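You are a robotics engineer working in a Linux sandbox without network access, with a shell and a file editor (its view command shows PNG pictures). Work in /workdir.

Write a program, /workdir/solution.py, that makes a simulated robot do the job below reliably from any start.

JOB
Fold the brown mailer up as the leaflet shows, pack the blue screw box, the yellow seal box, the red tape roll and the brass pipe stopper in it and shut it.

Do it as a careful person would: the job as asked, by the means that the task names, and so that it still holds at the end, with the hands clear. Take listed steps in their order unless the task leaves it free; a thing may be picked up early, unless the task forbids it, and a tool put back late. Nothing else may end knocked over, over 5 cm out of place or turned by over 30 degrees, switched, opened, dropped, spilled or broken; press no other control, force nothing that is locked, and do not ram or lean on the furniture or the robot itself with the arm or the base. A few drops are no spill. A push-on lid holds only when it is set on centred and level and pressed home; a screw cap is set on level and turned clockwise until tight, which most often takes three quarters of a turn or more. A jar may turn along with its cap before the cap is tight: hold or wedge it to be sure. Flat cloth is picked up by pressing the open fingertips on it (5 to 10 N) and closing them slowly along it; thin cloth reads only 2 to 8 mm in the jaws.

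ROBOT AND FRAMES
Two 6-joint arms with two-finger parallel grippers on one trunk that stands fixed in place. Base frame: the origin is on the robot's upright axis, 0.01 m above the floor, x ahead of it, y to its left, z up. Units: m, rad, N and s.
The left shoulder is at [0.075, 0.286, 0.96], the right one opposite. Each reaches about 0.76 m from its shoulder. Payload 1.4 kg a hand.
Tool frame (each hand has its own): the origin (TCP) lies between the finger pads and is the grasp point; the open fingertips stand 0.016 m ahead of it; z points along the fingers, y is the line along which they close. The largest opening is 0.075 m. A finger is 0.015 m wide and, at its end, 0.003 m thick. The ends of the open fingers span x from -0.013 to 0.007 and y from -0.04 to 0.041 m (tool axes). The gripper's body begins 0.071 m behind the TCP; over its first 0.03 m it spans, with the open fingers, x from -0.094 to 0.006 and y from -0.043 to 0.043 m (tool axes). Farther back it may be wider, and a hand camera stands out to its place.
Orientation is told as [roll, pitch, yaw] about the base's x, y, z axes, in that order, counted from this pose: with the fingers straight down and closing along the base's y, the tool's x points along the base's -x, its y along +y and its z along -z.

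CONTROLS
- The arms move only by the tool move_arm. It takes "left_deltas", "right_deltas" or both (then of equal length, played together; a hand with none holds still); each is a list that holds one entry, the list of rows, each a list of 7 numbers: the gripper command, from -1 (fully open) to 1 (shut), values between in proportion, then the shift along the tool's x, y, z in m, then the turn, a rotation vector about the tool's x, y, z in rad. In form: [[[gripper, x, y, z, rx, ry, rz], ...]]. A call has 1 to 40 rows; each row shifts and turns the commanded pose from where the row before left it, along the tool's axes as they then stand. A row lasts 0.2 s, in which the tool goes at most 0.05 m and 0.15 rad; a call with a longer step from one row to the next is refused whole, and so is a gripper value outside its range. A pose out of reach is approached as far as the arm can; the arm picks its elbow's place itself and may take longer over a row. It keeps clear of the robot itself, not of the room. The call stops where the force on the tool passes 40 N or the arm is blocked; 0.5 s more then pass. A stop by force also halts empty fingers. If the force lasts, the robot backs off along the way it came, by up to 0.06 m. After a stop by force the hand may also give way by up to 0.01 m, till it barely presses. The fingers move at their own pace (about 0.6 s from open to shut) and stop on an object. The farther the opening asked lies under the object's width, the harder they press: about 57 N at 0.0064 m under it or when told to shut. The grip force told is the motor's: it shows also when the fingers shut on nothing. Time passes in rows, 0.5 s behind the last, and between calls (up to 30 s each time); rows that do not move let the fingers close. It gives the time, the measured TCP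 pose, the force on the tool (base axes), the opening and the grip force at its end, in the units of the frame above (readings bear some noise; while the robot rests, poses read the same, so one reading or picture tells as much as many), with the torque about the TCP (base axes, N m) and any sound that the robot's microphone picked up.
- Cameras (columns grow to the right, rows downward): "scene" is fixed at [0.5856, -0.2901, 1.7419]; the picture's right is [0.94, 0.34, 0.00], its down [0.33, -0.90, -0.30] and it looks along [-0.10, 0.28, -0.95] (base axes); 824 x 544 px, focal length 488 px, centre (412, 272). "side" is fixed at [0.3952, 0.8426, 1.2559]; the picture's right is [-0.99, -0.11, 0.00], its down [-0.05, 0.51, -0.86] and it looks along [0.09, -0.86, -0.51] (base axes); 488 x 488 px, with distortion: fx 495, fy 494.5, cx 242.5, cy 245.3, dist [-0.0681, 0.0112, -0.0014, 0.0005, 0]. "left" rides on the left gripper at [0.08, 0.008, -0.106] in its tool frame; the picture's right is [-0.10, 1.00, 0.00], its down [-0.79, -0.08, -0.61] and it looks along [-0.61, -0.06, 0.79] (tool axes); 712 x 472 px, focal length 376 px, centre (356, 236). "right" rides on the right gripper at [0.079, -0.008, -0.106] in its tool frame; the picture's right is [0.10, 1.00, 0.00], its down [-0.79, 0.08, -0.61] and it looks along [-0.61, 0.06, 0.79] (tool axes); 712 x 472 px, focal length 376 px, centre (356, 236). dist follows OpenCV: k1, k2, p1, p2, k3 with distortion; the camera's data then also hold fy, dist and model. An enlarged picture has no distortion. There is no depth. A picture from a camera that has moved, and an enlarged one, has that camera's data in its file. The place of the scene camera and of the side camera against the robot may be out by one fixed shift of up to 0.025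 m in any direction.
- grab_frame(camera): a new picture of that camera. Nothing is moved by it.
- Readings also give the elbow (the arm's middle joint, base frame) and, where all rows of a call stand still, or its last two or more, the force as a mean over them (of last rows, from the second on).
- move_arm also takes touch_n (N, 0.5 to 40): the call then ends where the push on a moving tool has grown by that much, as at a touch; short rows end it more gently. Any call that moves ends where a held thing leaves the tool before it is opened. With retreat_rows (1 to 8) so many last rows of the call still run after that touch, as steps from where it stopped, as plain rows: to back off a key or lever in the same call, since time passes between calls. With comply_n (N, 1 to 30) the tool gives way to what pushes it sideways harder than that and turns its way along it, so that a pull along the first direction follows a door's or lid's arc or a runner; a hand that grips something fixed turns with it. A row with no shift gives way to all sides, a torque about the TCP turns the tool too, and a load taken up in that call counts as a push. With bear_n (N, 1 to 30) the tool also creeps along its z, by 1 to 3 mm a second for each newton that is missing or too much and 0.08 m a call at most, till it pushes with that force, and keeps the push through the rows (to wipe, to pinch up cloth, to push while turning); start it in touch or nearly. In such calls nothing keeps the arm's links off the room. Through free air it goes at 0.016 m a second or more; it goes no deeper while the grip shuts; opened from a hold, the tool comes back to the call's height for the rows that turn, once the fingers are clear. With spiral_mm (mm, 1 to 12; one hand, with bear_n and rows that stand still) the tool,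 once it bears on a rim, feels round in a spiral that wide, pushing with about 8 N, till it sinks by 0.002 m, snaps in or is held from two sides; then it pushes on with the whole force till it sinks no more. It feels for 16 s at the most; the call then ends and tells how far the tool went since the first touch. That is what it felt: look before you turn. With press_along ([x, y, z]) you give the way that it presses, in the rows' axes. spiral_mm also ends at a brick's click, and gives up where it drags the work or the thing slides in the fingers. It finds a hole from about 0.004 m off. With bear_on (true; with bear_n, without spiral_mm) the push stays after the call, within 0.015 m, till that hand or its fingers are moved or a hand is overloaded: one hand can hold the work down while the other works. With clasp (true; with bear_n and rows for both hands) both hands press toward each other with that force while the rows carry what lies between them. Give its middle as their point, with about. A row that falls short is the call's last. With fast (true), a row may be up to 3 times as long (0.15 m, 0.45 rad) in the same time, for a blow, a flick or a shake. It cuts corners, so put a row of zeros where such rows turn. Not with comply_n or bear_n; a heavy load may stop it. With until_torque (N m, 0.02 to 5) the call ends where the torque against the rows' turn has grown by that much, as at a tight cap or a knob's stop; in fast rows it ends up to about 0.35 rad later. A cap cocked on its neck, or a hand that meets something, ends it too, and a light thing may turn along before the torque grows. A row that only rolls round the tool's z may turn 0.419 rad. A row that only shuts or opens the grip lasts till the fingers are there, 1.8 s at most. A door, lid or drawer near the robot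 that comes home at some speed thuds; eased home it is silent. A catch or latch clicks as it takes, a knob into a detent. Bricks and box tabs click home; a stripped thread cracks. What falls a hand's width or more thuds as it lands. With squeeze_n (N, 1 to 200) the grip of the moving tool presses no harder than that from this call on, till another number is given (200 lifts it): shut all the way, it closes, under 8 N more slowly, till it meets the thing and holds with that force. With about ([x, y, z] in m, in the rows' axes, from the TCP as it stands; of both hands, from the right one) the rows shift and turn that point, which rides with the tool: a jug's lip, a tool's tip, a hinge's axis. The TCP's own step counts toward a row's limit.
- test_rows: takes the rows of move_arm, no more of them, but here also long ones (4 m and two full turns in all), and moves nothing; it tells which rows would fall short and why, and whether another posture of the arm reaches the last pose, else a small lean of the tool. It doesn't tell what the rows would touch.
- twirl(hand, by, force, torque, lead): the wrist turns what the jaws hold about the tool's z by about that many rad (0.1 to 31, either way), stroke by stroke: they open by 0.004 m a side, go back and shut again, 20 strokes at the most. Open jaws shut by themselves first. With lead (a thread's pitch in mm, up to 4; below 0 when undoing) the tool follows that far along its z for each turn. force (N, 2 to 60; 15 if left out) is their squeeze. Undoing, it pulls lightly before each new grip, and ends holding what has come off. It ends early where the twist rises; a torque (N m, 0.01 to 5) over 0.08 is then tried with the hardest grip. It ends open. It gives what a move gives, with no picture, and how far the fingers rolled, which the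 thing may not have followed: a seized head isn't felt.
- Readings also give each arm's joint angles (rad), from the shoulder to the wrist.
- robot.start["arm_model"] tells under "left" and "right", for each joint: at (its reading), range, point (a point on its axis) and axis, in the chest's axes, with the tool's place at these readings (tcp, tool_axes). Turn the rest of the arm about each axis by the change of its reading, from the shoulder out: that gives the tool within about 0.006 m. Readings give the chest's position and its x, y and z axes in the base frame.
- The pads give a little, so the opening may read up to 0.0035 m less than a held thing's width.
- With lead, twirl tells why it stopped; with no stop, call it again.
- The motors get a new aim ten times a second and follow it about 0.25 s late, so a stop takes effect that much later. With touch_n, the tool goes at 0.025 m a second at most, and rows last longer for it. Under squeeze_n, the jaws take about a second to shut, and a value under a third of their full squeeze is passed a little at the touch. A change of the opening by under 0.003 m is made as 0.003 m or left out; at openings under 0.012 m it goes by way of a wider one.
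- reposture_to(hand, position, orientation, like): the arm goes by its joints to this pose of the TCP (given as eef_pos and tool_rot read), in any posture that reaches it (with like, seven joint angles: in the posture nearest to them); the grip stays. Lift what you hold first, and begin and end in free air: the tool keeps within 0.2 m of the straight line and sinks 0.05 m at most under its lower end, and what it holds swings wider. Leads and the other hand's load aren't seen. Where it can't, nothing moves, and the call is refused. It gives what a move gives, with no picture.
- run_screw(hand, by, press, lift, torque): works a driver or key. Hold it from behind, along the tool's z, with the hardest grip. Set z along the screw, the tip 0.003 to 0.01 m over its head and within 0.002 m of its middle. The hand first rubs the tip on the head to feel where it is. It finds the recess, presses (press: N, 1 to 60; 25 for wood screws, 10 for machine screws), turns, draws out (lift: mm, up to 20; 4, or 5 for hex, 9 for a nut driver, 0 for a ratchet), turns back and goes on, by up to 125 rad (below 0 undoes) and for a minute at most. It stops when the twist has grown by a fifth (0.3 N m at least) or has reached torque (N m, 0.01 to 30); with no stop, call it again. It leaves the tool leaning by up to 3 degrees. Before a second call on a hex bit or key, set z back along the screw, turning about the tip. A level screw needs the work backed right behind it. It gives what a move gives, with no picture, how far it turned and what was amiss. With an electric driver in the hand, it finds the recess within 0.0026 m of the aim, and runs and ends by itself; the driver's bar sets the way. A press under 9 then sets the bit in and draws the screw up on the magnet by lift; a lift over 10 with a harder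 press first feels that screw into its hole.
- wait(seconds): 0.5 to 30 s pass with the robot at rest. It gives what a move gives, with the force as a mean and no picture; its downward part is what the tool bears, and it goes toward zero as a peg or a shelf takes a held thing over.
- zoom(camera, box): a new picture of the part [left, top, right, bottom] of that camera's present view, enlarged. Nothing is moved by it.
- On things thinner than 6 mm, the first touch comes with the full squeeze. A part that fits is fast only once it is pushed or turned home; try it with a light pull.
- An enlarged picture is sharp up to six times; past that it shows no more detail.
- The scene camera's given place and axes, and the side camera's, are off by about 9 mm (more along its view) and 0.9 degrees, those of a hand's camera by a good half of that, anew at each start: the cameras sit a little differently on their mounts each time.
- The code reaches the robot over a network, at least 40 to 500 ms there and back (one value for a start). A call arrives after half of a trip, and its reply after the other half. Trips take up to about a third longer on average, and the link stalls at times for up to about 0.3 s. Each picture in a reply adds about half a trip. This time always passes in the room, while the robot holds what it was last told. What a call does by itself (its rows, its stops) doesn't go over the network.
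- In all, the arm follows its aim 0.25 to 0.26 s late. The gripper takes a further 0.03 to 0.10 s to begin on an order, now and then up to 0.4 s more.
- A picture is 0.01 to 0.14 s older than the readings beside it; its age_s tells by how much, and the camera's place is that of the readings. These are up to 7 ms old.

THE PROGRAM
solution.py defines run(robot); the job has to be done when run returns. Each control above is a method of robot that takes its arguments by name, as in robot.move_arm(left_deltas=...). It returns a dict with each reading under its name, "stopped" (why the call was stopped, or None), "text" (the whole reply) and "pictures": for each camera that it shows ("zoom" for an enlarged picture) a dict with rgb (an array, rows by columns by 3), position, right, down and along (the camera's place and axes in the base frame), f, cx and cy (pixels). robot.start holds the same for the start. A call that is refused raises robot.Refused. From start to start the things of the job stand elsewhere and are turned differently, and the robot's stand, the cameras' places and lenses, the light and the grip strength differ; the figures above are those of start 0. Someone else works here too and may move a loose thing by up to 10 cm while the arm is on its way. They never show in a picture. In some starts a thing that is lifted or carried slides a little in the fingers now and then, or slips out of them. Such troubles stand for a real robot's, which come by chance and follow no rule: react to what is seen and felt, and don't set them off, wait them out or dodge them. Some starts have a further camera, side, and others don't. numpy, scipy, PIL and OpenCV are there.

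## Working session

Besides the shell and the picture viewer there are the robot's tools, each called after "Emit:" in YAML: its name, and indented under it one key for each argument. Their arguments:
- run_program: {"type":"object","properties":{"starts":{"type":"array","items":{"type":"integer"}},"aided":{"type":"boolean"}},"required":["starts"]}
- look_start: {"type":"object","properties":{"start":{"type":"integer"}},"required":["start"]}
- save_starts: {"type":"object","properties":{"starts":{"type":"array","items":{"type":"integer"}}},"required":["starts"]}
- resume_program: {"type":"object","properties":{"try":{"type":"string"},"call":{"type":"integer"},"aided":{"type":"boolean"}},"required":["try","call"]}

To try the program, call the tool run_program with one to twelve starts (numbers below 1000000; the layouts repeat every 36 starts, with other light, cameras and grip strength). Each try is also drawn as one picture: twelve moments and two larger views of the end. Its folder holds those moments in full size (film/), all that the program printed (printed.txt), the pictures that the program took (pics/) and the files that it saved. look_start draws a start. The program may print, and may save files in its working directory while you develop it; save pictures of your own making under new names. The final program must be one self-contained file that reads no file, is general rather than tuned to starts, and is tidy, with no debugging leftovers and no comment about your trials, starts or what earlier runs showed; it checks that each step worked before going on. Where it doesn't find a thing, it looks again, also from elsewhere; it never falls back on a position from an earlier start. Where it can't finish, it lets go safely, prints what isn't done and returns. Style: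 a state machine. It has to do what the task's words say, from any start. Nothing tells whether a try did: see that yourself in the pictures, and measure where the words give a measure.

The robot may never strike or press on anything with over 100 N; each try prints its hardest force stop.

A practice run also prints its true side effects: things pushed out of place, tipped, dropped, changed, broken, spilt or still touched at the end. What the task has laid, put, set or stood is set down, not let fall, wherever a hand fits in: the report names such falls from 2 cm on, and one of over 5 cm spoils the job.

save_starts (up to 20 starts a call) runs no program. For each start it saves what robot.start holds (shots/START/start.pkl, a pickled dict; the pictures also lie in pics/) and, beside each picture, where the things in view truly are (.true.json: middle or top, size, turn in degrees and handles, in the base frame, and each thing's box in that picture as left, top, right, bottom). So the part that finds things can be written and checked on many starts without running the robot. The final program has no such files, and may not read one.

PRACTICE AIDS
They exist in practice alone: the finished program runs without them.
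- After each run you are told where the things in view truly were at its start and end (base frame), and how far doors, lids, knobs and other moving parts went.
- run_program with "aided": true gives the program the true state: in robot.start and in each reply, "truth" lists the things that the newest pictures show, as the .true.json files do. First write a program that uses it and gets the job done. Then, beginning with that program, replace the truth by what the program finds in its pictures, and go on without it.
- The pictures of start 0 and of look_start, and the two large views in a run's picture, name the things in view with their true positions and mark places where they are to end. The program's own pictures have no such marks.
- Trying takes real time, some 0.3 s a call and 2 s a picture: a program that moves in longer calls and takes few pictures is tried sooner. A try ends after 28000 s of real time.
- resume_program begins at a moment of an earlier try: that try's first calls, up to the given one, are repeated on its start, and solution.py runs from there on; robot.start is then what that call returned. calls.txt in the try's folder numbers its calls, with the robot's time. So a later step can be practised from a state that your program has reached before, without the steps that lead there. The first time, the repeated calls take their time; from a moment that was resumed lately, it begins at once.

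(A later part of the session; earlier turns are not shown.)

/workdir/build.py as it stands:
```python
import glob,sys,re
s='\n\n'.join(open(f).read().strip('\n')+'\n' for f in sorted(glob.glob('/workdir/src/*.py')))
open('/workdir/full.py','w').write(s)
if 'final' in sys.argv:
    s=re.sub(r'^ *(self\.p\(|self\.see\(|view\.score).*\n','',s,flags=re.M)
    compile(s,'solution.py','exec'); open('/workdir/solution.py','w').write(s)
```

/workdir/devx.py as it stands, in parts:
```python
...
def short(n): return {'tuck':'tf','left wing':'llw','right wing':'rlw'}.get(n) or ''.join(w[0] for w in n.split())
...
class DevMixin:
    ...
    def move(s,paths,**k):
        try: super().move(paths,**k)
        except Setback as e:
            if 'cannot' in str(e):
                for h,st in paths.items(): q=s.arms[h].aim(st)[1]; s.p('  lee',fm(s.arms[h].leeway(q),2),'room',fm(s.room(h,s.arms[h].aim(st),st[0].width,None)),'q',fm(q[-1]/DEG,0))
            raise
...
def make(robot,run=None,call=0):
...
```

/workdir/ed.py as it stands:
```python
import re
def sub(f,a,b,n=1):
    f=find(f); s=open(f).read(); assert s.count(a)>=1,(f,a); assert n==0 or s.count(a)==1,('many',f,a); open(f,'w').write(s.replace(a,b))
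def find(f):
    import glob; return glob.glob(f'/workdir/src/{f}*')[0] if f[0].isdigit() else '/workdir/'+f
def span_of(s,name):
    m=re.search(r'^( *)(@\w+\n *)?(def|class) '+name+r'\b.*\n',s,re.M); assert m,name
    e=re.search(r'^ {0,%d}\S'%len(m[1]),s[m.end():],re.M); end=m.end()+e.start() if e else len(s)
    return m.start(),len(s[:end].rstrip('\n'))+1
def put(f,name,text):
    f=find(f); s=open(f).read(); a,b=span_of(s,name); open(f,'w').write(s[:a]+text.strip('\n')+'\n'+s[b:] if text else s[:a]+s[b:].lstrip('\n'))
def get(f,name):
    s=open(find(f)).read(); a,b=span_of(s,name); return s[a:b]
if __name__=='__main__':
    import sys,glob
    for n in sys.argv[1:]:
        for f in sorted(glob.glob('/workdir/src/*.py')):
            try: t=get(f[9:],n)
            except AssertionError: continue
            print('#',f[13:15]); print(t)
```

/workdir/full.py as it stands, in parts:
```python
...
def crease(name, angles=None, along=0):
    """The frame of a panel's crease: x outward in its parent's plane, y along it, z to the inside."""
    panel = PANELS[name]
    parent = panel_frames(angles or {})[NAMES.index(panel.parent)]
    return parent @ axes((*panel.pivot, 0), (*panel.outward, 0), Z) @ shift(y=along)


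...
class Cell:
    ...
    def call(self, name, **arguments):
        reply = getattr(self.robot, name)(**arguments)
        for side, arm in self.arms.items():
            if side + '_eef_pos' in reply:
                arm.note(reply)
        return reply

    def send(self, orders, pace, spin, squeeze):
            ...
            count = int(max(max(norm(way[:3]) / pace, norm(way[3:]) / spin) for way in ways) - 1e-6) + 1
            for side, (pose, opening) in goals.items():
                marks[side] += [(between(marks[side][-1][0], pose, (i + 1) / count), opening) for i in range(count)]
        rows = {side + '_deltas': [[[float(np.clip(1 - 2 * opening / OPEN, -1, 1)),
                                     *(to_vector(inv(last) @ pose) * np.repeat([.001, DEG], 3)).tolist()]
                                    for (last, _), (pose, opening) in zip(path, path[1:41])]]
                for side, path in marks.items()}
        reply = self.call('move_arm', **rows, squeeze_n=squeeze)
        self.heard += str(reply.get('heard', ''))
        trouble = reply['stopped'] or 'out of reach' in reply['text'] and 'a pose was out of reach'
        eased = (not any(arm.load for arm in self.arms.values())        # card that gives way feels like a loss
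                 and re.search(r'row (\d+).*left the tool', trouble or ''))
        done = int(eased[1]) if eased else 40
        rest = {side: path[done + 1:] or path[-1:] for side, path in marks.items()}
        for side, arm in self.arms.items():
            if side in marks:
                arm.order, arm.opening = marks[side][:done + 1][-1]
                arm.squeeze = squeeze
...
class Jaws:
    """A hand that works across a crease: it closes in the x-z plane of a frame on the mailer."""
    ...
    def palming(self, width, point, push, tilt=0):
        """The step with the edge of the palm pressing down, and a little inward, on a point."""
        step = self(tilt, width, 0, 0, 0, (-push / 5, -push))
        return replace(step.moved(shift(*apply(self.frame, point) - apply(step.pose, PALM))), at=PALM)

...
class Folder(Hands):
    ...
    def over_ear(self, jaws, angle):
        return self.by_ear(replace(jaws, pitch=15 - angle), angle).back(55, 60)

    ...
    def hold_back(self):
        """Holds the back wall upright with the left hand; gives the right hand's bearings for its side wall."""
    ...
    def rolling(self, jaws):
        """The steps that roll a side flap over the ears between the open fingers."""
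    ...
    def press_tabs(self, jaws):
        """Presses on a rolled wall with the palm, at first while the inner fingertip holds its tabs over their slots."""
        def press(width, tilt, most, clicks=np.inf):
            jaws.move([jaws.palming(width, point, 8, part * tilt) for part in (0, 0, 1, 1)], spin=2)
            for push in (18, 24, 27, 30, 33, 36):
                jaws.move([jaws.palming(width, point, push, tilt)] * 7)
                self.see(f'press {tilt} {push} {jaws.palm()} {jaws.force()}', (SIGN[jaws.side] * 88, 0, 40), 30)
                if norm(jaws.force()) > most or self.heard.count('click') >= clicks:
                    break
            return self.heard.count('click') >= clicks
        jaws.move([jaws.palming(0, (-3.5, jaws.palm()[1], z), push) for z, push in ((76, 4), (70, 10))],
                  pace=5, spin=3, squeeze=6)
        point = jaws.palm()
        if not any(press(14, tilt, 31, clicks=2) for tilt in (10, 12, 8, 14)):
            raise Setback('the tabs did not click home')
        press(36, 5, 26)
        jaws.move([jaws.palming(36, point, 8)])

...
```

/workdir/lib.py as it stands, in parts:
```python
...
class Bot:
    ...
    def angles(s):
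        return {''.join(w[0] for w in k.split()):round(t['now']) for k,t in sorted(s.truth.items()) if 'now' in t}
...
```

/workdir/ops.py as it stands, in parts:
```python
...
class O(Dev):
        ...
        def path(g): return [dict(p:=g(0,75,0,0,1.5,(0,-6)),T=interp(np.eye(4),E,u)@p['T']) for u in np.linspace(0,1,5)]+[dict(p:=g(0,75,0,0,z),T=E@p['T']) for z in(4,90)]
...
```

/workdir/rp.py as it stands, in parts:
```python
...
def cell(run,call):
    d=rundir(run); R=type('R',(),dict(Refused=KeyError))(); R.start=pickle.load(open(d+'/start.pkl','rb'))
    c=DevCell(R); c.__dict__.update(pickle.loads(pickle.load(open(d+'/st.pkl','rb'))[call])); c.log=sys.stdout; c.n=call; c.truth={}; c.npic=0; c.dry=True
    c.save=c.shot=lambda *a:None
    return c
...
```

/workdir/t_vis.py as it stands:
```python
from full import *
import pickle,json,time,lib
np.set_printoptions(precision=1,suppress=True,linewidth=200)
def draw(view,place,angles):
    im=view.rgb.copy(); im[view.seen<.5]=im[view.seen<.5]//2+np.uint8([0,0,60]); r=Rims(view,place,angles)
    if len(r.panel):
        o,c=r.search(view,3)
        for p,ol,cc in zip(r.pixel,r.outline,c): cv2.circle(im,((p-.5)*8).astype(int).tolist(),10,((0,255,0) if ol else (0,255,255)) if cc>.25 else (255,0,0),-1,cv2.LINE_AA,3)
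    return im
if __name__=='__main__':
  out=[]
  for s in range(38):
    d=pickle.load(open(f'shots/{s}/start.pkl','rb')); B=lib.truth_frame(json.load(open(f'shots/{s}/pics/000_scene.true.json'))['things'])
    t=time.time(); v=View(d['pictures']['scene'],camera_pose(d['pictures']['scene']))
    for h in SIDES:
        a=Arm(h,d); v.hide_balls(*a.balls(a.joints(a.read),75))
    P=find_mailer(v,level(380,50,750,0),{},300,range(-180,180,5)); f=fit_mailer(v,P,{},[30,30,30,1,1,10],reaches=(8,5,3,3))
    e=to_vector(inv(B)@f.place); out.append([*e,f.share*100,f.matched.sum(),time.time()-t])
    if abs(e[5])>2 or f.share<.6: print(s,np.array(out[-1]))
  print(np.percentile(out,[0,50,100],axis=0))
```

Emit:
run_program:
  starts: [112,230,217,258,206]
  aided: true

```text
start 112: the program ran to its end; ended at 2911 s after 883 calls; force stops 0; side effects: none; picture: runs/124_start112/film.png
truly, at the start (base frame, m): brown mailer middle [0.328, 0.239, 0.749], turned -35.0 degrees; blue screw box middle [0.665, 0.049, 0.759], turned -95.0 degrees; brown mailer inside top [0.33, 0.242, 0.75], turned -35.0 degrees; yellow seal box middle [0.731, 0.101, 0.759], turned -95.0 degrees; red tape roll middle [0.611, 0.122, 0.759], turned -99.0 degrees; brass pipe stopper middle [0.592, 0.05, 0.761], turned -99.0 degrees; brown mailer back wall middle [0.38, 0.311, 0.749], turned to -0.0 degrees (shut 90.0, open 0.0); brown mailer lid middle [0.43, 0.383, 0.749], turned to -0.0 degrees (shut 90.0, open 0.0); brown mailer left back ear middle [0.285, 0.377, 0.749], turned to 0.0 degrees (shut 90.0, open 0.0); brown mailer right back ear middle [0.473, 0.244, 0.749], turned to 0.0 degrees (shut 90.0, open 0.0); brown mailer left lid wing middle [0.344, 0.444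, 0.749], turned to 0.0 degrees (shut 90.0, open 0.0); brown mailer left outer wall middle [0.225, 0.311, 0.749], turned to -0.0 degrees (shut 90.0, open 0.0); brown mailer right lid wing middle [0.517, 0.321, 0.749], turned to 0.0 degrees (shut 90.0, open 0.0); brown mailer right outer wall middle [0.431, 0.166, 0.749], turned to -0.0 degrees (shut 90.0, open 0.0); brown mailer front wall middle [0.277, 0.166, 0.749], turned to 0.0 degrees (shut 90.0, open 0.0); brown mailer left wall top middle [0.196, 0.332, 0.749], turned to 0.0 degrees (shut 90.0, open 0.0)
truly, at the end (base frame, m): brown mailer middle [0.381, 0.124, 0.749], turned -97.0 degrees; brown mailer left front ear middle [0.361, 0.217, 0.78], turned to 89.5 degrees (shut 90.0, open 0.0); brown mailer left wall top middle [0.393, 0.214, 0.814], turned to 89.9 degrees (shut 90.0, open 0.0); brown mailer left outer wall middle [0.393, 0.217, 0.782], turned to 89.6 degrees (shut 90.0, open 0.0); brown mailer left inner wall middle [0.392, 0.21, 0.782], turned to 89.5 degrees (shut 90.0, open 0.0); brown mailer left lid wing middle [0.392, 0.2, 0.788], turned to 103.2 degrees (shut 90.0, open 0.0); brown mailer front wall middle [0.325, 0.131, 0.781], turned to 89.3 degrees (shut 90.0, open 0.0); brown mailer tuck flap middle [0.328, 0.131, 0.78], turned to 88.3 degrees (shut 90.0, open 0.0); brown mailer lid middle [0.381, 0.124, 0.811], turned to 91.3 degrees (shut 90.0, open 0.0); brown mailer back wall middle [0.437, 0.117, 0.781], turned to 91.1 degrees (shut 90.0, open 0.0); brown mailer right wall top middle [0.37, 0.035, 0.814], turned to 89.1 degrees (shut 90.0, open 0.0); brown mailer right lid wing middle [0.373, 0.048, 0.788], turned to 102.1 degrees (shut 90.0, open 0.0)
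truly, parts that move: brown mailer back wall turns from 90 (shut) to 0 (open) degrees: -0 at the start, -0.1 to 91.1 on the way, 91.1 at the end; brown mailer lid turns from 90 (shut) to 0 (open) degrees: -0 at the start, -3.1 to 91.3 on the way, 91.3 at the end; brown mailer left back ear turns from 90 (shut) to 0 (open) degrees: 0 at the start, 0 to 163.2 on the way, 89.5 at the end; brown mailer right back ear turns from 90 (shut) to 0 (open) degrees: 0 at the start, 0 to 169.8 on the way, 89.5 at the end; brown mailer left lid wing turns from 90 (shut) to 0 (open) degrees: 0 at the start, 0 to 172 on the way, 103.2 at the end; brown mailer left outer wall turns from 90 (shut) to 0 (open) degrees: -0 at the start, -0.1 to 90.5 on the way, 89.6 at the end; brown mailer right lid wing turns from 90 (shut) to 0 (open) degrees: 0 at the start, 0 to 172 on the way, 102.1 at the end; brown mailer right outer wall turns from 90 (shut) to 0 (open) degrees: -0 at the start, -0.1 to 90.4 on the way, 89.6 at the end
Setback in pack_goods: the brass pipe stopper is not where it was
Setback in pack_goods: the hands do not reach the work
The mailer is folded, packed and shut.

start 230: the program ran to its end; ended at 1340 s after 388 calls; force stops 0; side effects: none; picture: runs/124_start230/film.png
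truly, at the start (base frame, m): brown mailer middle [0.319, 0.146, 0.751], turned -68.0 degrees; blue screw box middle [0.603, -0.211, 0.762], turned -155.0 degrees; brown mailer inside top [0.322, 0.147, 0.753], turned -68.0 degrees; yellow seal box middle [0.682, -0.241, 0.762], turned -155.0 degrees; red tape roll middle [0.639, -0.127, 0.762], turned -159.0 degrees; brass pipe stopper middle [0.567, -0.146, 0.764], turned -159.0 degrees; brown mailer front wall middle [0.237, 0.112, 0.751], turned to 0.0 degrees (shut 90.0, open 0.0); brown mailer right front ear middle [0.282, 0.006, 0.751], turned to -0.0 degrees (shut 90.0, open 0.0); brown mailer right inner wall middle [0.394, -0.036, 0.751], turned to 0.0 degrees (shut 90.0, open 0.0); brown mailer right outer wall middle [0.367, 0.029, 0.751], turned to -0.0 degrees (shut 90.0, open 0.0); brown mailer left front ear middle [0.194, 0.219, 0.751], turned to -0.0 degrees (shut 90.0, open 0.0); brown mailer right wall top middle [0.381, -0.004, 0.751], turned to 0.0 degrees (shut 90.0, open 0.0); brown mailer back wall middle [0.401, 0.18, 0.751], turned to -0.0 degrees (shut 90.0, open 0.0); brown mailer left outer wall middle [0.271, 0.262, 0.751], turned to -0.0 degrees (shut 90.0, open 0.0); brown mailer right back ear middle [0.444, 0.073, 0.751], turned to 0.0 degrees (shut 90.0, open 0.0); brown mailer left wall top middle [0.257, 0.295, 0.751], turned to 0.0 degrees (shut 90.0, open 0.0)
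truly, at the end (base frame, m): brown mailer middle [0.426, 0.091, 0.751], turned -80.0 degrees; blue screw box middle [0.603, -0.211, 0.762], turned -155.0 degrees; brown mailer inside top [0.43, 0.092, 0.753], turned -80.0 degrees; yellow seal box middle [0.682, -0.241, 0.762], turned -155.0 degrees; red tape roll middle [0.639, -0.127, 0.762], turned -159.0 degrees; brass pipe stopper middle [0.567, -0.146, 0.764], turned -159.0 degrees; brown mailer left inner wall middle [0.392, 0.284, 0.762], turned to 18.6 degrees (shut 90.0, open 0.0); brown mailer left wall top middle [0.398, 0.251, 0.751], turned to 0.3 degrees (shut 90.0, open 0.0); brown mailer left front ear middle [0.379, 0.172, 0.783], turned to 94.9 degrees (shut 90.0, open 0.0); brown mailer left lid wing middle [0.463, 0.206, 0.871], turned to 0.1 degrees (shut 90.0, open 0.0); brown mailer left outer wall middle [0.404, 0.216, 0.751], turned to -0.0 degrees (shut 90.0, open 0.0); brown mailer left back ear middle [0.441, 0.186, 0.782], turned to 87.6 degrees (shut 90.0, open 0.0); brown mailer front wall middle [0.369, 0.081, 0.784], turned to 88.0 degrees (shut 90.0, open 0.0); brown mailer tuck flap middle [0.483, 0.102, 0.955], turned to 0.1 degrees (shut 90.0, open 0.0); brown mailer lid middle [0.482, 0.101, 0.871], turned to -0.9 degrees (shut 90.0, open 0.0)
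truly, parts that move: brown mailer front wall turns from 90 (shut) to 0 (open) degrees: 0 at the start, 0 to 147.6 on the way, 88 at the end; brown mailer right front ear turns from 90 (shut) to 0 (open) degrees: -0 at the start, -26.5 to 159.5 on the way, 89.5 at the end; brown mailer right inner wall turns from 90 (shut) to 0 (open) degrees: 0 at the start, 0 to 138.6 on the way, 99.2 at the end; brown mailer right outer wall turns from 90 (shut) to 0 (open) degrees: -0 at the start, -0.1 to 90.4 on the way, 89.6 at the end; brown mailer left front ear turns from 90 (shut) to 0 (open) degrees: -0 at the start, -26.5 to 159.7 on the way, 94.9 at the end; brown mailer right wall top turns from 90 (shut) to 0 (open) degrees: 0 at the start, -3.2 to 80.8 on the way, 80.1 at the end; brown mailer back wall turns from 90 (shut) to 0 (open) degrees: -0 at the start, -0.2 to 91.1 on the way, 90.3 at the end; brown mailer left outer wall turns from 90 (shut) to 0 (open) degrees: -0 at the start, -0 to 0.6 on the way, -0 at the end
Setback in lock_right_wall: the tabs did not click home
Setback in lock_right_wall: the hands do not reach the work
Setback in lock_right_wall: the hands do not reach the work
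Setback in lock_right_wall: the hands do not reach the work

start 217: the program ran to its end; ended at 1805 s after 611 calls; force stops 0; side effects: none; picture: runs/124_start217/film.png
truly, at the start (base frame, m): brown mailer middle [0.246, 0.128, 0.749], turned -75.0 degrees; blue screw box middle [0.552, -0.145, 0.76], turned 165.0 degrees; brown mailer inside top [0.249, 0.129, 0.751], turned -75.0 degrees; yellow seal box middle [0.592, -0.22, 0.76], turned 165.0 degrees; red tape roll middle [0.634, -0.105, 0.76], turned 161.0 degrees; brass pipe stopper middle [0.567, -0.073, 0.762], turned 161.0 degrees; brown mailer back wall middle [0.332, 0.152, 0.749], turned to -0.0 degrees (shut 90.0, open 0.0); brown mailer right back ear middle [0.361, 0.041, 0.749], turned to 0.0 degrees (shut 90.0, open 0.0); brown mailer lid middle [0.416, 0.175, 0.749], turned to -0.0 degrees (shut 90.0, open 0.0); brown mailer right outer wall middle [0.279, 0.007, 0.749], turned to -0.0 degrees (shut 90.0, open 0.0); brown mailer right lid wing middle [0.444, 0.073, 0.749], turned to 0.0 degrees (shut 90.0, open 0.0); brown mailer right wall top middle [0.289, -0.028, 0.749], turned to 0.0 degrees (shut 90.0, open 0.0); brown mailer left back ear middle [0.299, 0.262, 0.749], turned to 0.0 degrees (shut 90.0, open 0.0); brown mailer front wall middle [0.16, 0.104, 0.749], turned to 0.0 degrees (shut 90.0, open 0.0); brown mailer left outer wall middle [0.212, 0.25, 0.749], turned to -0.0 degrees (shut 90.0, open 0.0); brown mailer right front ear middle [0.192, -0.006, 0.749], turned to -0.0 degrees (shut 90.0, open 0.0)
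truly, at the end (base frame, m): brown mailer middle [0.358, 0.027, 0.749], turned -95.0 degrees; blue screw box middle [0.385, 0.071, 0.759], turned 175.0 degrees; brown mailer inside top [0.362, 0.026, 0.751], turned -95.0 degrees; yellow seal box middle [0.382, -0.013, 0.759], turned 175.0 degrees; red tape roll middle [0.346, 0.034, 0.759], turned 134.0 degrees; brass pipe stopper middle [0.33, -0.014, 0.761], turned 115.0 degrees; brown mailer left front ear middle [0.335, 0.119, 0.781], turned to 89.5 degrees (shut 90.0, open 0.0); brown mailer left wall top middle [0.366, 0.116, 0.815], turned to 89.7 degrees (shut 90.0, open 0.0); brown mailer left outer wall middle [0.367, 0.12, 0.782], turned to 89.6 degrees (shut 90.0, open 0.0); brown mailer left inner wall middle [0.366, 0.113, 0.783], turned to 89.7 degrees (shut 90.0, open 0.0); brown mailer left lid wing middle [0.366, 0.103, 0.789], turned to 103.2 degrees (shut 90.0, open 0.0); brown mailer left back ear middle [0.397, 0.113, 0.78], turned to 89.5 degrees (shut 90.0, open 0.0); brown mailer right wall top middle [0.349, -0.063, 0.814], turned to 91.0 degrees (shut 90.0, open 0.0); brown mailer right front ear middle [0.318, -0.06, 0.781], turned to 89.5 degrees (shut 90.0, open 0.0); brown mailer front wall middle [0.301, 0.032, 0.782], turned to 89.3 degrees (shut 90.0, open 0.0); brown mailer tuck flap middle [0.304, 0.032, 0.781], turned to 88.2 degrees (shut 90.0, open 0.0)
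truly, parts that move: brown mailer back wall turns from 90 (shut) to 0 (open) degrees: -0 at the start, -0.2 to 91 on the way, 91 at the end; brown mailer right back ear turns from 90 (shut) to 0 (open) degrees: 0 at the start, 0 to 170.7 on the way, 89.5 at the end; brown mailer lid turns from 90 (shut) to 0 (open) degrees: -0 at the start, -1.8 to 91.4 on the way, 91.4 at the end; brown mailer right outer wall turns from 90 (shut) to 0 (open) degrees: -0 at the start, -0.1 to 90.4 on the way, 89.6 at the end; brown mailer right lid wing turns from 90 (shut) to 0 (open) degrees: 0 at the start, 0 to 172 on the way, 102.1 at the end; brown mailer right wall top turns from 90 (shut) to 0 (open) degrees: 0 at the start, -3.4 to 93.2 on the way, 91 at the end; brown mailer left back ear turns from 90 (shut) to 0 (open) degrees: 0 at the start, 0 to 165.9 on the way, 89.5 at the end; brown mailer front wall turns from 90 (shut) to 0 (open) degrees: 0 at the start, 0 to 146.2 on the way, 89.3 at the end
The mailer is folded, packed and shut.

start 258: the program ran to its end; ended at 1714 s after 565 calls; force stops 1, the hardest at 40 N; side effects: none; picture: runs/124_start258/film.png
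truly, at the start (base frame, m): brown mailer middle [0.324, 0.151, 0.749], turned -45.0 degrees; blue screw box middle [0.62, -0.127, 0.76], turned 10.0 degrees; brown mailer inside top [0.327, 0.153, 0.751], turned -45.0 degrees; yellow seal box middle [0.553, -0.076, 0.76], turned 10.0 degrees; red tape roll middle [0.563, -0.198, 0.76], turned 6.0 degrees; brass pipe stopper middle [0.637, -0.199, 0.762], turned 6.0 degrees; brown mailer front wall middle [0.261, 0.088, 0.749], turned to 0.0 degrees (shut 90.0, open 0.0); brown mailer back wall middle [0.388, 0.213, 0.749], turned to -0.0 degrees (shut 90.0, open 0.0); brown mailer left front ear middle [0.181, 0.171, 0.749], turned to -0.0 degrees (shut 90.0, open 0.0); brown mailer left outer wall middle [0.236, 0.24, 0.749], turned to -0.0 degrees (shut 90.0, open 0.0); brown mailer right front ear middle [0.342, 0.007, 0.749], turned to -0.0 degrees (shut 90.0, open 0.0); brown mailer right outer wall middle [0.413, 0.061, 0.749], turned to -0.0 degrees (shut 90.0, open 0.0); brown mailer left wall top middle [0.211, 0.266, 0.749], turned to 0.0 degrees (shut 90.0, open 0.0); brown mailer left back ear middle [0.306, 0.294, 0.749], turned to 0.0 degrees (shut 90.0, open 0.0); brown mailer right back ear middle [0.467, 0.13, 0.749], turned to 0.0 degrees (shut 90.0, open 0.0); brown mailer right wall top middle [0.438, 0.035, 0.749], turned to 0.0 degrees (shut 90.0, open 0.0)
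truly, at the end (base frame, m): brown mailer middle [0.355, 0.042, 0.749], turned -97.0 degrees; blue screw box middle [0.385, 0.086, 0.759], turned -5.0 degrees; brown mailer inside top [0.359, 0.041, 0.751], turned -97.0 degrees; yellow seal box middle [0.377, 0.001, 0.759], turned -6.0 degrees; red tape roll middle [0.342, 0.05, 0.759], turned 10.0 degrees; brass pipe stopper middle [0.333, -0.002, 0.761], turned -7.0 degrees; brown mailer left front ear middle [0.335, 0.135, 0.781], turned to 89.5 degrees (shut 90.0, open 0.0); brown mailer left wall top middle [0.366, 0.131, 0.815], turned to 90.0 degrees (shut 90.0, open 0.0); brown mailer left outer wall middle [0.367, 0.134, 0.782], turned to 89.6 degrees (shut 90.0, open 0.0); brown mailer left inner wall middle [0.366, 0.127, 0.783], turned to 89.4 degrees (shut 90.0, open 0.0); brown mailer left lid wing middle [0.366, 0.117, 0.789], turned to 103.2 degrees (shut 90.0, open 0.0); brown mailer left back ear middle [0.397, 0.127, 0.78], turned to 89.5 degrees (shut 90.0, open 0.0); brown mailer right wall top middle [0.345, -0.048, 0.814], turned to 91.0 degrees (shut 90.0, open 0.0); brown mailer right front ear middle [0.313, -0.044, 0.781], turned to 89.5 degrees (shut 90.0, open 0.0)
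truly, parts that move: brown mailer front wall turns from 90 (shut) to 0 (open) degrees: 0 at the start, 0 to 147.2 on the way, 89.2 at the end; brown mailer back wall turns from 90 (shut) to 0 (open) degrees: -0 at the start, -0 to 91.4 on the way, 91.1 at the end; brown mailer left front ear turns from 90 (shut) to 0 (open) degrees: -0 at the start, -25.4 to 158.4 on the way, 89.5 at the end; brown mailer left outer wall turns from 90 (shut) to 0 (open) degrees: -0 at the start, -0.1 to 90.5 on the way, 89.6 at the end; brown mailer right front ear turns from 90 (shut) to 0 (open) degrees: -0 at the start, -25.4 to 157.7 on the way, 89.5 at the end; brown mailer right outer wall turns from 90 (shut) to 0 (open) degrees: -0 at the start, -0.2 to 90.5 on the way, 89.6 at the end; brown mailer left wall top turns from 90 (shut) to 0 (open) degrees: 0 at the start, -2.9 to 91.2 on the way, 90 at the end; brown mailer left back ear turns from 90 (shut) to 0 (open) degrees: 0 at the start, 0 to 169.2 on the way, 89.5 at the end
Setback in stand_flaps: stopped in row 12 (right hand): the force on the tool passed its limit at 40 N (the readings are from after the stop); the commanded pose is now the measured one
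The mailer is folded, packed and shut.

start 206: the program ran to its end; ended at 1630 s after 530 calls; force stops 0; side effects: none; picture: runs/124_start206/film.png
truly, at the start (base frame, m): brown mailer middle [0.312, 0.154, 0.754], turned -12.0 degrees; blue screw box middle [0.633, -0.058, 0.765], turned 122.0 degrees; brown mailer inside top [0.313, 0.158, 0.756], turned -12.0 degrees; yellow seal box middle [0.611, -0.139, 0.765], turned 122.0 degrees; red tape roll middle [0.72, -0.084, 0.765], turned 118.0 degrees; brass pipe stopper middle [0.693, -0.015, 0.767], turned 118.0 degrees; brown mailer front wall middle [0.294, 0.068, 0.754], turned to 0.0 degrees (shut 90.0, open 0.0); brown mailer back wall middle [0.331, 0.242, 0.754], turned to -0.0 degrees (shut 90.0, open 0.0); brown mailer left outer wall middle [0.189, 0.18, 0.754], turned to -0.0 degrees (shut 90.0, open 0.0); brown mailer left front ear middle [0.182, 0.092, 0.754], turned to -0.0 degrees (shut 90.0, open 0.0); brown mailer right outer wall middle [0.436, 0.128, 0.754], turned to -0.0 degrees (shut 90.0, open 0.0); brown mailer right front ear middle [0.407, 0.045, 0.754], turned to -0.0 degrees (shut 90.0, open 0.0); brown mailer left back ear middle [0.218, 0.264, 0.754], turned to 0.0 degrees (shut 90.0, open 0.0); brown mailer right back ear middle [0.443, 0.217, 0.754], turned to 0.0 degrees (shut 90.0, open 0.0); brown mailer left wall top middle [0.154, 0.188, 0.754], turned to 0.0 degrees (shut 90.0, open 0.0); brown mailer right wall top middle [0.471, 0.121, 0.754], turned to 0.0 degrees (shut 90.0, open 0.0)
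truly, at the end (base frame, m): brown mailer middle [0.354, 0.046, 0.754], turned -97.0 degrees; blue screw box middle [0.384, 0.087, 0.764], turned 173.0 degrees; brown mailer inside top [0.358, 0.045, 0.756], turned -97.0 degrees; yellow seal box middle [0.371, 0.003, 0.764], turned 174.0 degrees; red tape roll middle [0.333, 0.053, 0.764], turned 139.0 degrees; brass pipe stopper middle [0.323, 0.004, 0.766], turned 109.0 degrees; brown mailer left front ear middle [0.334, 0.139, 0.786], turned to 89.5 degrees (shut 90.0, open 0.0); brown mailer left wall top middle [0.365, 0.135, 0.819], turned to 90.2 degrees (shut 90.0, open 0.0); brown mailer left outer wall middle [0.366, 0.139, 0.787], turned to 89.6 degrees (shut 90.0, open 0.0); brown mailer left inner wall middle [0.365, 0.132, 0.787], turned to 89.2 degrees (shut 90.0, open 0.0); brown mailer left lid wing middle [0.364, 0.122, 0.794], turned to 103.2 degrees (shut 90.0, open 0.0); brown mailer left back ear middle [0.396, 0.131, 0.785], turned to 89.5 degrees (shut 90.0, open 0.0); brown mailer front wall middle [0.297, 0.053, 0.787], turned to 89.2 degrees (shut 90.0, open 0.0); brown mailer tuck flap middle [0.3, 0.053, 0.786], turned to 88.4 degrees (shut 90.0, open 0.0); brown mailer right wall top middle [0.342, -0.044, 0.819], turned to 90.2 degrees (shut 90.0, open 0.0); brown mailer right front ear middle [0.311, -0.039, 0.786], turned to 89.5 degrees (shut 90.0, open 0.0)
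truly, parts that move: brown mailer front wall turns from 90 (shut) to 0 (open) degrees: 0 at the start, 0 to 146.3 on the way, 89.2 at the end; brown mailer back wall turns from 90 (shut) to 0 (open) degrees: -0 at the start, -0.1 to 91.2 on the way, 91.2 at the end; brown mailer left outer wall turns from 90 (shut) to 0 (open) degrees: -0 at the start, -0 to 90.5 on the way, 89.6 at the end; brown mailer left front ear turns from 90 (shut) to 0 (open) degrees: -0 at the start, -22.8 to 159.7 on the way, 89.5 at the end; brown mailer right outer wall turns from 90 (shut) to 0 (open) degrees: -0 at the start, -0.1 to 90.5 on the way, 89.6 at the end; brown mailer right front ear turns from 90 (shut) to 0 (open) degrees: -0 at the start, -22.8 to 160.7 on the way, 89.5 at the end; brown mailer left back ear turns from 90 (shut) to 0 (open) degrees: 0 at the start, 0 to 159.1 on the way, 89.5 at the end; brown mailer right back ear turns from 90 (shut) to 0 (open) degrees: 0 at the start, 0 to 169.1 on the way, 89.5 at the end
Setback in lock_left_wall: the left hand does not hold what it should
The mailer is folded, packed and shut.
```

```bash
cd /workdir; cat /tmp/p36.txt | cut -c1-60 | grep -v ": ok"; wc -l /tmp/p36.txt; ./sl 124_start230 lock_right_wall 75 170
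```

```text
36 /tmp/p36.txt
== 284 lock_right_wall
V46 c285 0.89/493 d 0 -0 -1 0 | fw88 lfe95 liw19
choose left -1 -43 -90 80 0 ease 0.30 | -1 45 93 30 | -1 30 165 0
S47 c289 ear bw39 fw88 lfe95 liw19 rbe98 @0 1 -2 y-0 t0
V48 c291 0.94/335 d 0 4 1 1 bw=91/38 | fw88 lbe88 lfe95 liw19 rbe98
S49 c298 raised lfe95 riw11 row81 rwt-3 @0 1 -2 y-1 t0
  c303 STOP stopped in row 3 (right hand): the held thing left the tool; the commanded pose is now the measured one
S50 c306 roll lfe95 riw123 rwt53 @-1 1 -3 y-0 t0
S51 c311 press 10 18 [-10.7 -62.3  69.8] [ -3.6  -1.3 -22.8] lfe95 riw113 rwt67 @-1 1 -3 y-0 t0
S52 c314 press 10 24 [ -9.  -64.5  66.1] [ -4.9   0.2 -26.7] lfe95 riw110 rwt70 @-1 1 -3 y-0 t0
S53 c317 press 10 27 [ -9.2 -64.8  65.5] [ -4.8  -1.2 -30.4] lfe95 riw110 rwt70 @-1 1 -3 y-0 t0
S54 c320 press 10 30 [ -9.6 -64.8  65.4] [ -5.1  -2.  -32.4] lfe95 riw109 rwt71 @-1 1 -3 y-0 t0
  c321 STOP stopped in row 5 (right hand): the held thing left the tool; the commanded pose is now the measured one
S55 c325 press 12 18 [-11.3 -63.7  67.8] [ -2.1   1.1 -23. ] lfe95 riw111 rwt69 @-2 2 -3 y1 t0
S56 c328 press 12 24 [-11.4 -63.7  66.6] [ -3.2  -1.6 -27. ] lfe95 riw110 rwt70 @-2 2 -3 y1 t0
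S57 c331 press 12 27 [-11.  -64.1  65.7] [ -3.3  -0.9 -30.6] lfe95 riw110 rwt70 @-2 1 -3 y1 t0
S58 c334 press 12 30 [-10.8 -64.5  64.8] [ -5.1  -0.6 -32.4] lfe95 riw109 rwt71 @-2 1 -3 y1 t0
  c335 STOP stopped in row 4 (right hand): the held thing left the tool; the commanded pose is now the measured one
S59 c339 press 8 18 [-13.2 -61.6  68.8] [ -2.   -3.5 -19.7] lbe88 lfe95 riw108 rwt69 @-4 4 -3 y2 t0
S60 c342 press 8 24 [-12.6 -61.7  67.5] [ -3.5  -2.9 -26.9] lbe88 lfe95 riw108 rwt69 @-4 4 -3 y2 t0
S61 c345 press 8 27 [-12.5 -62.2  65.8] [ -3.7  -3.4 -29. ] lbe88 lfe95 riw108 rwt69 @-4 4 -3 y2 t0
S62 c348 press 8 30 [-13.  -62.2  65.7] [ -4.   -1.7 -35.1] lbe88 lfe95 riw108 rwt69 @-4 4 -3 y2 t0
  c349 STOP stopped in row 3 (right hand): the held thing left the tool; the commanded pose is now the measured one
S63 c353 press 14 18 [-15.3 -61.9  68.2] [ -1.1  -0.9 -21.8] lbe88 lfe95 riw104 rwt76 @-4 3 -3 y2 t0
S64 c356 press 14 24 [-15.  -62.9  66.2] [ -2.2  -2.9 -26.3] lbe88 lfe95 riw102 rwt78 @-4 3 -3 y2 t0
S65 c359 press 14 27 [-14.9 -63.2  64.8] [ -2.1  -3.7 -28.6] lbe88 lfe95 riw101 rwt80 @-4 3 -3 y2 t0
S66 c362 press 14 30 [-14.9 -63.1  64.5] [ -3.   -3.2 -33.1] lbe88 lfe95 riw100 rwt80 @-4 3 -3 y2 t0
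!! 362 the tabs did not click home
   at lock_right_wall lock_wall roll press_tabs
S67 c364 failed lbe88 lfe95 riw100 rwt80 @-4 3 -3 y2 t0
== 370 lock_right_wall
choose left -1 30 -140 0 0 ease 0.39
V68 c375 0.91/364 d 5 -1 -1 3 bw=91/37 row=88/17 riw=0/0 | fw88 lbe88 lfe95 liw19
bring 425 92 -79 -> False 0.02
!! 375 the hands do not reach the work
   at lock_right_wall hold_back take_back choose choose within_reach
S69 c376 failed fw88 lbe88 lfe95 liw19 @0 1 -2 y-1 t0
== 376 lock_right_wall
choose left -1 30 -140 0 0 ease 0.38
V70 c381 0.91/362 d 0 0 -0 -0 bw=91/37 row=88/17 riw=0/0 | fw88 lbe88 lfe95 liw19
bring 425 92 -79 -> False 0.02
!! 381 the hands do not reach the work
   at lock_right_wall hold_back take_back choose choose within_reach
S71 c382 failed fw88 lbe88 lfe95 liw19 @0 1 -2 y-1 t0
== 382 lock_right_wall
choose left -1 30 -140 0 0 ease 0.38
V72 c387 0.90/363 d 0 0 -0 -0 bw=91/37 row=88/17 riw=65/0 | fw88 lbe88 lfe95 liw19
bring 426 92 -79 -> False 0.02
!! 387 the hands do not reach the work
   at lock_right_wall hold_back take_back choose choose within_reach
S73 c388 failed fw88 lbe88 lfe95 liw19 @1 0 -2 y-1 t0
```

```bash
cd /workdir && cat sl; awk '/== 284/,/== 370/' runs/124_start230/log.txt | grep -v "^S\|STOP" | cut -c1-120 | sed -n 8,45p; for r in runs/124_start{112,217,258,206} runs/115_*; do echo $r; grep -h "^S.* \(press\|roll\|pump\)\|heard" $r/log.txt | sed -E 's/^S[0-9]+ c[0-9]+ //; s/ +/ /g; s/@.*//; s/(lfe|liw19|liw2.|lbe|fw|bw|rbe|rfe|low|row)[0-9]* //g; s/press //; s/\[ ?([-0-9.]+) ([-0-9.]+) ([-0-9.]+) ?\] \[[^]]*\]/(\1,\3)/; s/.iw[0-9]+ //; s/ c[0-9]+ heard//' | grep -v "^5 " | tr '\n' '|' | cut -c1-330; echo; done
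```

```text
#!/bin/sh
# sl RUNDIRGLOB STATE [lines] [cols]
sed -n "/== .* $2/,\$p" runs/$1/log.txt | grep -v "travel err\|^ lag" | sed 's/ blue:.*//; s/ (the readings.*//' | cut -c1-${4:-130} | head -${3:-20}
   at lock_right_wall lock_wall roll press_tabs
  c369 travel err 0.2 -7.1 -5.4 -1.6 -3.0 2.0
  c370 travel err 1.6 9.3 -12.5 0.7 -2.9 -1.3
== 370 lock_right_wall
runs/124_start112
roll rwt51 | click, click|10 18 (-13.2,68.3) rwt83 |roll lwt50 |10 18 (-10.1,69.8) lwt68 | click, click|10 24 (-11.2,68.6) lwt80 |

runs/124_start217
roll rwt52 | click, click|10 18 (-11.5,66.7) rwt80 |roll lwt53 riw88 rwt92 |10 18 (-9.6,68.9) lwt69 riw88 rwt92 | click, click|10 24 (-11.6,69.) lwt80 riw88 rwt92 |

runs/124_start258
roll rwt51 |10 18 (-14.6,67.6) rwt70 | click, click|10 24 (-14.5,66.4) rwt80 |roll lwt51 rwt92 |10 18 (-9.1,69.) lwt70 riw88 rwt92 |10 24 (-9.9,69.2) lwt74 riw88 rwt92 | click, click|10 27 (-9.5,68.2) lwt80 riw88 rwt92 |

runs/124_start206
roll rwt51 |10 18 (-11.5,68.4) rwt63 |10 24 (-12.,66.3) rwt79 | click, click|10 27 (-13.3,66.3) rwt81 |roll lwt49 |10 18 (-12.6,68.3) lwt76 | click, click|10 24 (-12.3,67.5) lwt80 rwt92 |

runs/115_start109
roll rwt54 | click, click|10 18 (-14.4,67.2) rwt82 |roll lwt53 | click, click|10 18 (-8.5,68.7) lwt80 |

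runs/115_start112

runs/115_start113
roll rwt49 |10 18 (-10.6,70.) rwt69 |10 24 (-9.7,66.1) rwt69 |10 27 (-9.5,66.1) rwt69 | click, click|12 18 (-11.2,67.3) rwt80 |roll lwt49 rwt92 |10 18 (-8.4,69.3) lwt58 rwt92 |10 24 (-8.9,69.2) lwt62 rwt92 |10 27 (-8.9,68.5) lwt69 rwt92 |10 30 (-9.4,68.7) lwt69 rwt92 |10 33 (-9.2,67.7) lwt69 rwt92 |10 36 (-9.6,67.5) lwt69 rwt92 

runs/115_start115
roll rwt54 | click, click|10 18 (-12.,67.2) rwt80 |roll lwt52 |10 18 (-8.7,70.3) lwt67 | click, click|10 24 (-9.2,68.3) lwt81 |

runs/115_start119
roll rwt51 | click, click|10 18 (-13.4,67.6) rwt85 |roll lwt51 |10 18 (-10.7,69.8) lwt79 | click, click|10 24 (-9.1,68.2) lwt80 |

runs/115_start124
roll rwt52 | click, click|10 18 (-12.9,66.9) rwt82 |roll lwt51 |10 18 (-11.8,69.8) lwt67 |10 24 (-12.,69.5) lwt69 |10 27 (-12.6,70.5) lwt69 |10 30 (-13.4,68.4) lwt69 |10 33 (-12.9,67.9) lwt69 |10 36 (-12.8,67.4) lwt69 |12 18 (-12.3,69.3) lwt74 | click, click|12 24 (-12.4,68.6) lwt80 |

runs/115_start131
roll rwt48 | click, click|10 18 (-17.1,66.8) rwt80 |roll lwt52 |10 18 (-8.5,69.4) lwt71 rwt92 |10 24 (-9.1,69.1) lwt78 rwt92 | click, click|10 27 (-8.1,67.5) lwt83 rwt92 |

runs/115_start132
roll rwt53 | click, click|10 18 (-14.5,68.) rwt85 |roll lwt53 |10 18 (-9.1,69.7) lwt78 | click, click|10 24 (-8.7,69.) lwt81 |

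runs/115_start136
roll rwt54 | click, click|10 18 (-11.9,66.8) rwt84 |roll lwt52 |10 18 (-6.4,69.5) lwt70 | click, click|10 24 (-7.3,68.6) lwt80 |

runs/115_start35
roll rwt51 | click, click|10 18 (-15.5,69.2) rwt81 |roll lwt52 |10 18 (-12.8,68.9) lwt69 |10 24 (-14.2,69.5) lwt69 |10 27 (-13.7,68.3) lwt69 | click, click|10 30 (-16.1,66.9) lwt81 |
```

```bash
cd /workdir && sed -n 360,372p runs/124_start230/calls.txt | cut -c1-160; cat rp.py | head -20; cat > /tmp/t11.py <<'E'
import sys; sys.path.insert(0,'/workdir'); sys.argv.append('o')
from rp import *
c=cell('124/230',375); c.log=sys.stdout; print({short(k):round(v) for k,v in c.angles.items()})
c.bring=lambda *a:False
try: c.hold_back()
except Setback as e: print(e)
E
python3 /tmp/t11.py | cut -c1-200 | head -20
```

```text
360 1152.6 s move_arm
361 1153.0 s zoom
362 1153.7 s zoom
363 1154.5 s zoom
364 1155.2 s zoom
365 1158.7 s move_arm
366 1160.8 s move_arm
367 1163.9 s move_arm
368 1166.1 s move_arm
369 1172.6 s move_arm
370 1179.9 s move_arm
371 1184.8 s move_arm
372 1193.7 s move_arm
"""c,v=rp(run,call): the cell just before a picture call of a run, and that view; c.tr = truth"""
import sys; sys.path.insert(0,'/workdir')
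from devx import *
import glob
from model import sheet
def pics(run):
    d=rundir(run); calls=[int(l.split()[0]) for l in open(d+'/calls.txt') if l.split()[-1] in('zoom','grab_frame')]
    fs=sorted(glob.glob(d+'/pics/*.png'),key=lambda f:int(os.path.basename(f).split('_')[0]))
    return dict(zip(calls[::-1],fs[::-1]))
def cell(run,call):
    d=rundir(run); R=type('R',(),dict(Refused=KeyError))(); R.start=pickle.load(open(d+'/start.pkl','rb'))
    c=DevCell(R); c.__dict__.update(pickle.loads(pickle.load(open(d+'/st.pkl','rb'))[call])); c.log=sys.stdout; c.n=call; c.truth={}; c.npic=0; c.dry=True
    c.save=c.shot=lambda *a:None
    return c
def rp(run,call):
    c=cell(run,call-1); f=pics(run)[call]; kind=f.split('_')[-1][:-4]
    p=json.load(open(f[:-4]+'.json')); p['rgb']=cv2.imread(f)[...,::-1].copy()
    c.robot.zoom=c.robot.grab_frame=lambda **k:dict(pictures={kind:p},text='')
    return c,(c.view('scene',[0]*4) if kind=='zoom' else c.view(kind))
{'liw': 19, 'riw': 90, 'lbe': 98, 'rbe': 99, 'fw': 87, 'lfe': 96, 'rfe': 95, 'bw': 91, 'row': 88, 'rwt': 90}
   opt left -1 -51 -90 80 0 lee 0.72(J3+@6o) trunk 60 oth 60 clut 233 card -10:tf/40@0 q 25 102 40 97 28 22 129 -4 110 28
   opt left -1 -47 -90 80 0 lee 0.66(J3+@6o) trunk 52 oth 52 clut 232 card -10:tf/40@0 q 25 102 40 97 28 21 133 -10 113 27
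   opt left -1 -43 -90 80 0 lee 0.60(J3+@6o) trunk 46 oth 46 clut 232 card -10:tf/40@0 q 25 102 40 97 28 21 136 -17 115 27
   opt left 1 -51 -90 80 0 lee -0.43(J6-@6o) trunk 72 oth 72 clut 232 card -5:tf/53@0 q 13 124 31 99 -144 25 144 -19 114 -145
   opt left 1 -47 -90 80 0 lee -0.45(J6-@6o) trunk 59 oth 59 clut 232 card -6:fw/25@3 q 13 124 31 99 -144 28 146 -27 117 -146
   opt left 1 -43 -90 80 0 lee -0.46(J6-@6o) trunk 44 oth 44 clut 232 card -8:fw/25@12 q 13 124 31 99 -144 31 148 -36 120 -146
the hands do not reach the work
```

```bash
cd /workdir && python3 - <<'E'
from ed import *
sub('70',"replace(jaws, pitch=15 - angle), angle)","replace(jaws, pitch=max(15 - angle, jaws.pitch)), angle)")
sub('70','''            for push in (18, 24, 27, 30, 33, 36):
                jaws.move([jaws.palming(width, point, push, tilt)] * 7)''','''            for push, part in ((18, 1), (24, 1), (27, .85), (30, .7), (33, .6), (36, .6)):
                jaws.move([jaws.palming(width, point, push, part * tilt)] * 7)''')
sub('70',"for tilt in (10, 12, 8, 14)):","for tilt in (11, 14, 16, 13, 17, 10)):")
sub('50',"        self.heard += str(reply.get('heard', ''))\n","")
sub('50',"        reply = getattr(self.robot, name)(**arguments)\n","        reply = getattr(self.robot, name)(**arguments)\n        self.heard += str(reply.get('heard', ''))\n")
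E
python3 build.py; python3 /tmp/t11.py | cut -c1-150 | head -3; cat rs; cat > solution.py <<'E'
import sys; sys.path.insert(0,'/workdir')
from devx import *
def run(robot):
    c=make(robot,'124/230',306)
    j=Jaws(c,'right',crease('right outer wall',along=30),-1,45); c.angles.update(c.rolling(j)[-1].angles)
    c.press_tabs(j)
E
```

```text
{'liw': 19, 'riw': 90, 'lbe': 98, 'rbe': 99, 'fw': 87, 'lfe': 96, 'rfe': 95, 'bw': 91, 'row': 88, 'rwt': 90}
   opt left -1 -43 -90 80 0 lee 0.53(J3+@0) trunk 46 oth 46 clut 232 card 11:llw/21@9 q 8 143 -10 120 31 21 136 -17 115 27
   opt left -1 -47 -90 80 0 lee 0.60(J3+@0) trunk 52 oth 52 clut 232 card 3:l/22@9 q 8 139 -3 116 31 21 133 -10 113 27
#!/bin/sh
# rs RUN CALL STATE [maxfails] [last] [extra code]
cat > /workdir/solution.py <<F
import sys; sys.path.insert(0,'/workdir')
from devx import *
def run(robot):
    c=make(robot,'$1',$2); ${6:-pass}
    go(c,'$3',${4:-1},'$5')
F
cd /workdir; python3 build.pyTraceback (most recent call last):
  File "/tmp/t11.py", line 5, in <module>
    try: c.hold_back()
         ~~~~~~~~~~~^^
  File "/workdir/full.py", line 1730, in hold_back
    jaws, path = self.take_back(['left'], UPRIGHT, lambda jaws: [self.by_ear(jaws, UPRIGHT, 0, 17)], self.side_hands)
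                 ~~~~~~~~~~~~~~^^^^^^^^^^^^^^^^^^^^^^^^^^^^^^^^^^^^^^^^^^^^^^^^^^^^^^^^^^^^^^^^^^^^^^^^^^^^^^^^^^^^^^
  File "/workdir/full.py", line 1698, in take_back
    self.travel(jaws.side, path[0])
    ~~~~~~~~~~~^^^^^^^^^^^^^^^^^^^^
  File "/workdir/full.py", line 979, in travel
    self.send({side: [(pose, step.width) for pose in arm.tool(path)]}, 48, 8.4, squeeze)
    ~~~~~~~~~^^^^^^^^^^^^^^^^^^^^^^^^^^^^^^^^^^^^^^^^^^^^^^^^^^^^^^^^^^^^^^^^^^^^^^^^^^^
  File "/workdir/devx.py", line 57, in send
    s.save(); super().send(orders,pace,*a)
              ~~~~~~~~~~~~^^^^^^^^^^^^^^^^
  File "/workdir/full.py", line 867, in send
    reply = self.call('move_arm', **rows, squeeze_n=squeeze)
  File "/workdir/devx.py", line 18, in call
    r=super().call(name,**a); s.n+=1; s.t=r.get('t')
  File "/workdir/full.py", line 847, in call
    reply = getattr(self.robot, name)(**arguments)
            ~~~~~~~^^^^^^^^^^^^^^^^^^
AttributeError: 'R' object has no attribute 'move_arm'
```

Emit:
resume_program:
  try: "124_start230"
  call: 306
  aided: true

```text
start 230: the program ran to its end; ended at 1200 s after 81 calls; force stops 0; side effects: order box left back ear is still touched; order box right roll is still touched; picture: runs/125_start230/film.png
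truly, at the start (base frame, m): brown mailer middle [0.319, 0.146, 0.751], turned -68.0 degrees; blue screw box middle [0.603, -0.211, 0.762], turned -155.0 degrees; brown mailer inside top [0.322, 0.147, 0.753], turned -68.0 degrees; yellow seal box middle [0.682, -0.241, 0.762], turned -155.0 degrees; red tape roll middle [0.639, -0.127, 0.762], turned -159.0 degrees; brass pipe stopper middle [0.567, -0.146, 0.764], turned -159.0 degrees; brown mailer front wall middle [0.237, 0.112, 0.751], turned to 0.0 degrees (shut 90.0, open 0.0); brown mailer right front ear middle [0.282, 0.006, 0.751], turned to -0.0 degrees (shut 90.0, open 0.0); brown mailer right inner wall middle [0.394, -0.036, 0.751], turned to 0.0 degrees (shut 90.0, open 0.0); brown mailer right outer wall middle [0.367, 0.029, 0.751], turned to -0.0 degrees (shut 90.0, open 0.0); brown mailer left front ear middle [0.194, 0.219, 0.751], turned to -0.0 degrees (shut 90.0, open 0.0); brown mailer right wall top middle [0.381, -0.004, 0.751], turned to 0.0 degrees (shut 90.0, open 0.0); brown mailer back wall middle [0.401, 0.18, 0.751], turned to -0.0 degrees (shut 90.0, open 0.0); brown mailer left outer wall middle [0.271, 0.262, 0.751], turned to -0.0 degrees (shut 90.0, open 0.0); brown mailer right back ear middle [0.444, 0.073, 0.751], turned to 0.0 degrees (shut 90.0, open 0.0); brown mailer left wall top middle [0.257, 0.295, 0.751], turned to 0.0 degrees (shut 90.0, open 0.0)
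truly, at the end (base frame, m): brown mailer middle [0.43, 0.105, 0.751], turned -79.0 degrees; blue screw box middle [0.603, -0.211, 0.762], turned -155.0 degrees; brown mailer inside top [0.434, 0.105, 0.753], turned -79.0 degrees; yellow seal box middle [0.682, -0.241, 0.762], turned -155.0 degrees; red tape roll middle [0.639, -0.127, 0.762], turned -159.0 degrees; brass pipe stopper middle [0.567, -0.146, 0.764], turned -159.0 degrees; brown mailer right inner wall middle [0.446, 0.02, 0.784], turned to 86.2 degrees (shut 90.0, open 0.0); brown mailer right outer wall middle [0.448, 0.013, 0.784], turned to 89.5 degrees (shut 90.0, open 0.0); brown mailer left back ear middle [0.442, 0.2, 0.782], turned to 87.6 degrees (shut 90.0, open 0.0); brown mailer right back ear middle [0.477, 0.022, 0.782], turned to 89.5 degrees (shut 90.0, open 0.0); brown mailer right front ear middle [0.415, 0.01, 0.783], turned to 89.5 degrees (shut 90.0, open 0.0); brown mailer right wall top middle [0.447, 0.016, 0.816], turned to 93.2 degrees (shut 90.0, open 0.0); brown mailer left outer wall middle [0.405, 0.228, 0.752], turned to 0.5 degrees (shut 90.0, open 0.0); brown mailer left lid wing middle [0.463, 0.219, 0.871], turned to 0.2 degrees (shut 90.0, open 0.0); brown mailer left wall top middle [0.398, 0.263, 0.752], turned to 0.5 degrees (shut 90.0, open 0.0); brown mailer back wall middle [0.484, 0.115, 0.784], turned to 91.1 degrees (shut 90.0, open 0.0)
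truly, parts that move: brown mailer front wall turns from 90 (shut) to 0 (open) degrees: 0 at the start, 0 to 147.6 on the way, 87.7 at the end; brown mailer right front ear turns from 90 (shut) to 0 (open) degrees: -0 at the start, -26.5 to 159.5 on the way, 89.5 at the end; brown mailer right inner wall turns from 90 (shut) to 0 (open) degrees: 0 at the start, 0 to 138.6 on the way, 86.2 at the end; brown mailer right outer wall turns from 90 (shut) to 0 (open) degrees: -0 at the start, -0.1 to 90.4 on the way, 89.5 at the end; brown mailer left front ear turns from 90 (shut) to 0 (open) degrees: -0 at the start, -26.5 to 159.7 on the way, 95 at the end; brown mailer right wall top turns from 90 (shut) to 0 (open) degrees: 0 at the start, -3.2 to 94.1 on the way, 93.2 at the end; brown mailer back wall turns from 90 (shut) to 0 (open) degrees: -0 at the start, -0.2 to 91.1 on the way, 91.1 at the end; brown mailer left outer wall turns from 90 (shut) to 0 (open) degrees: -0 at the start, -0 to 0.6 on the way, 0.5 at the end
```

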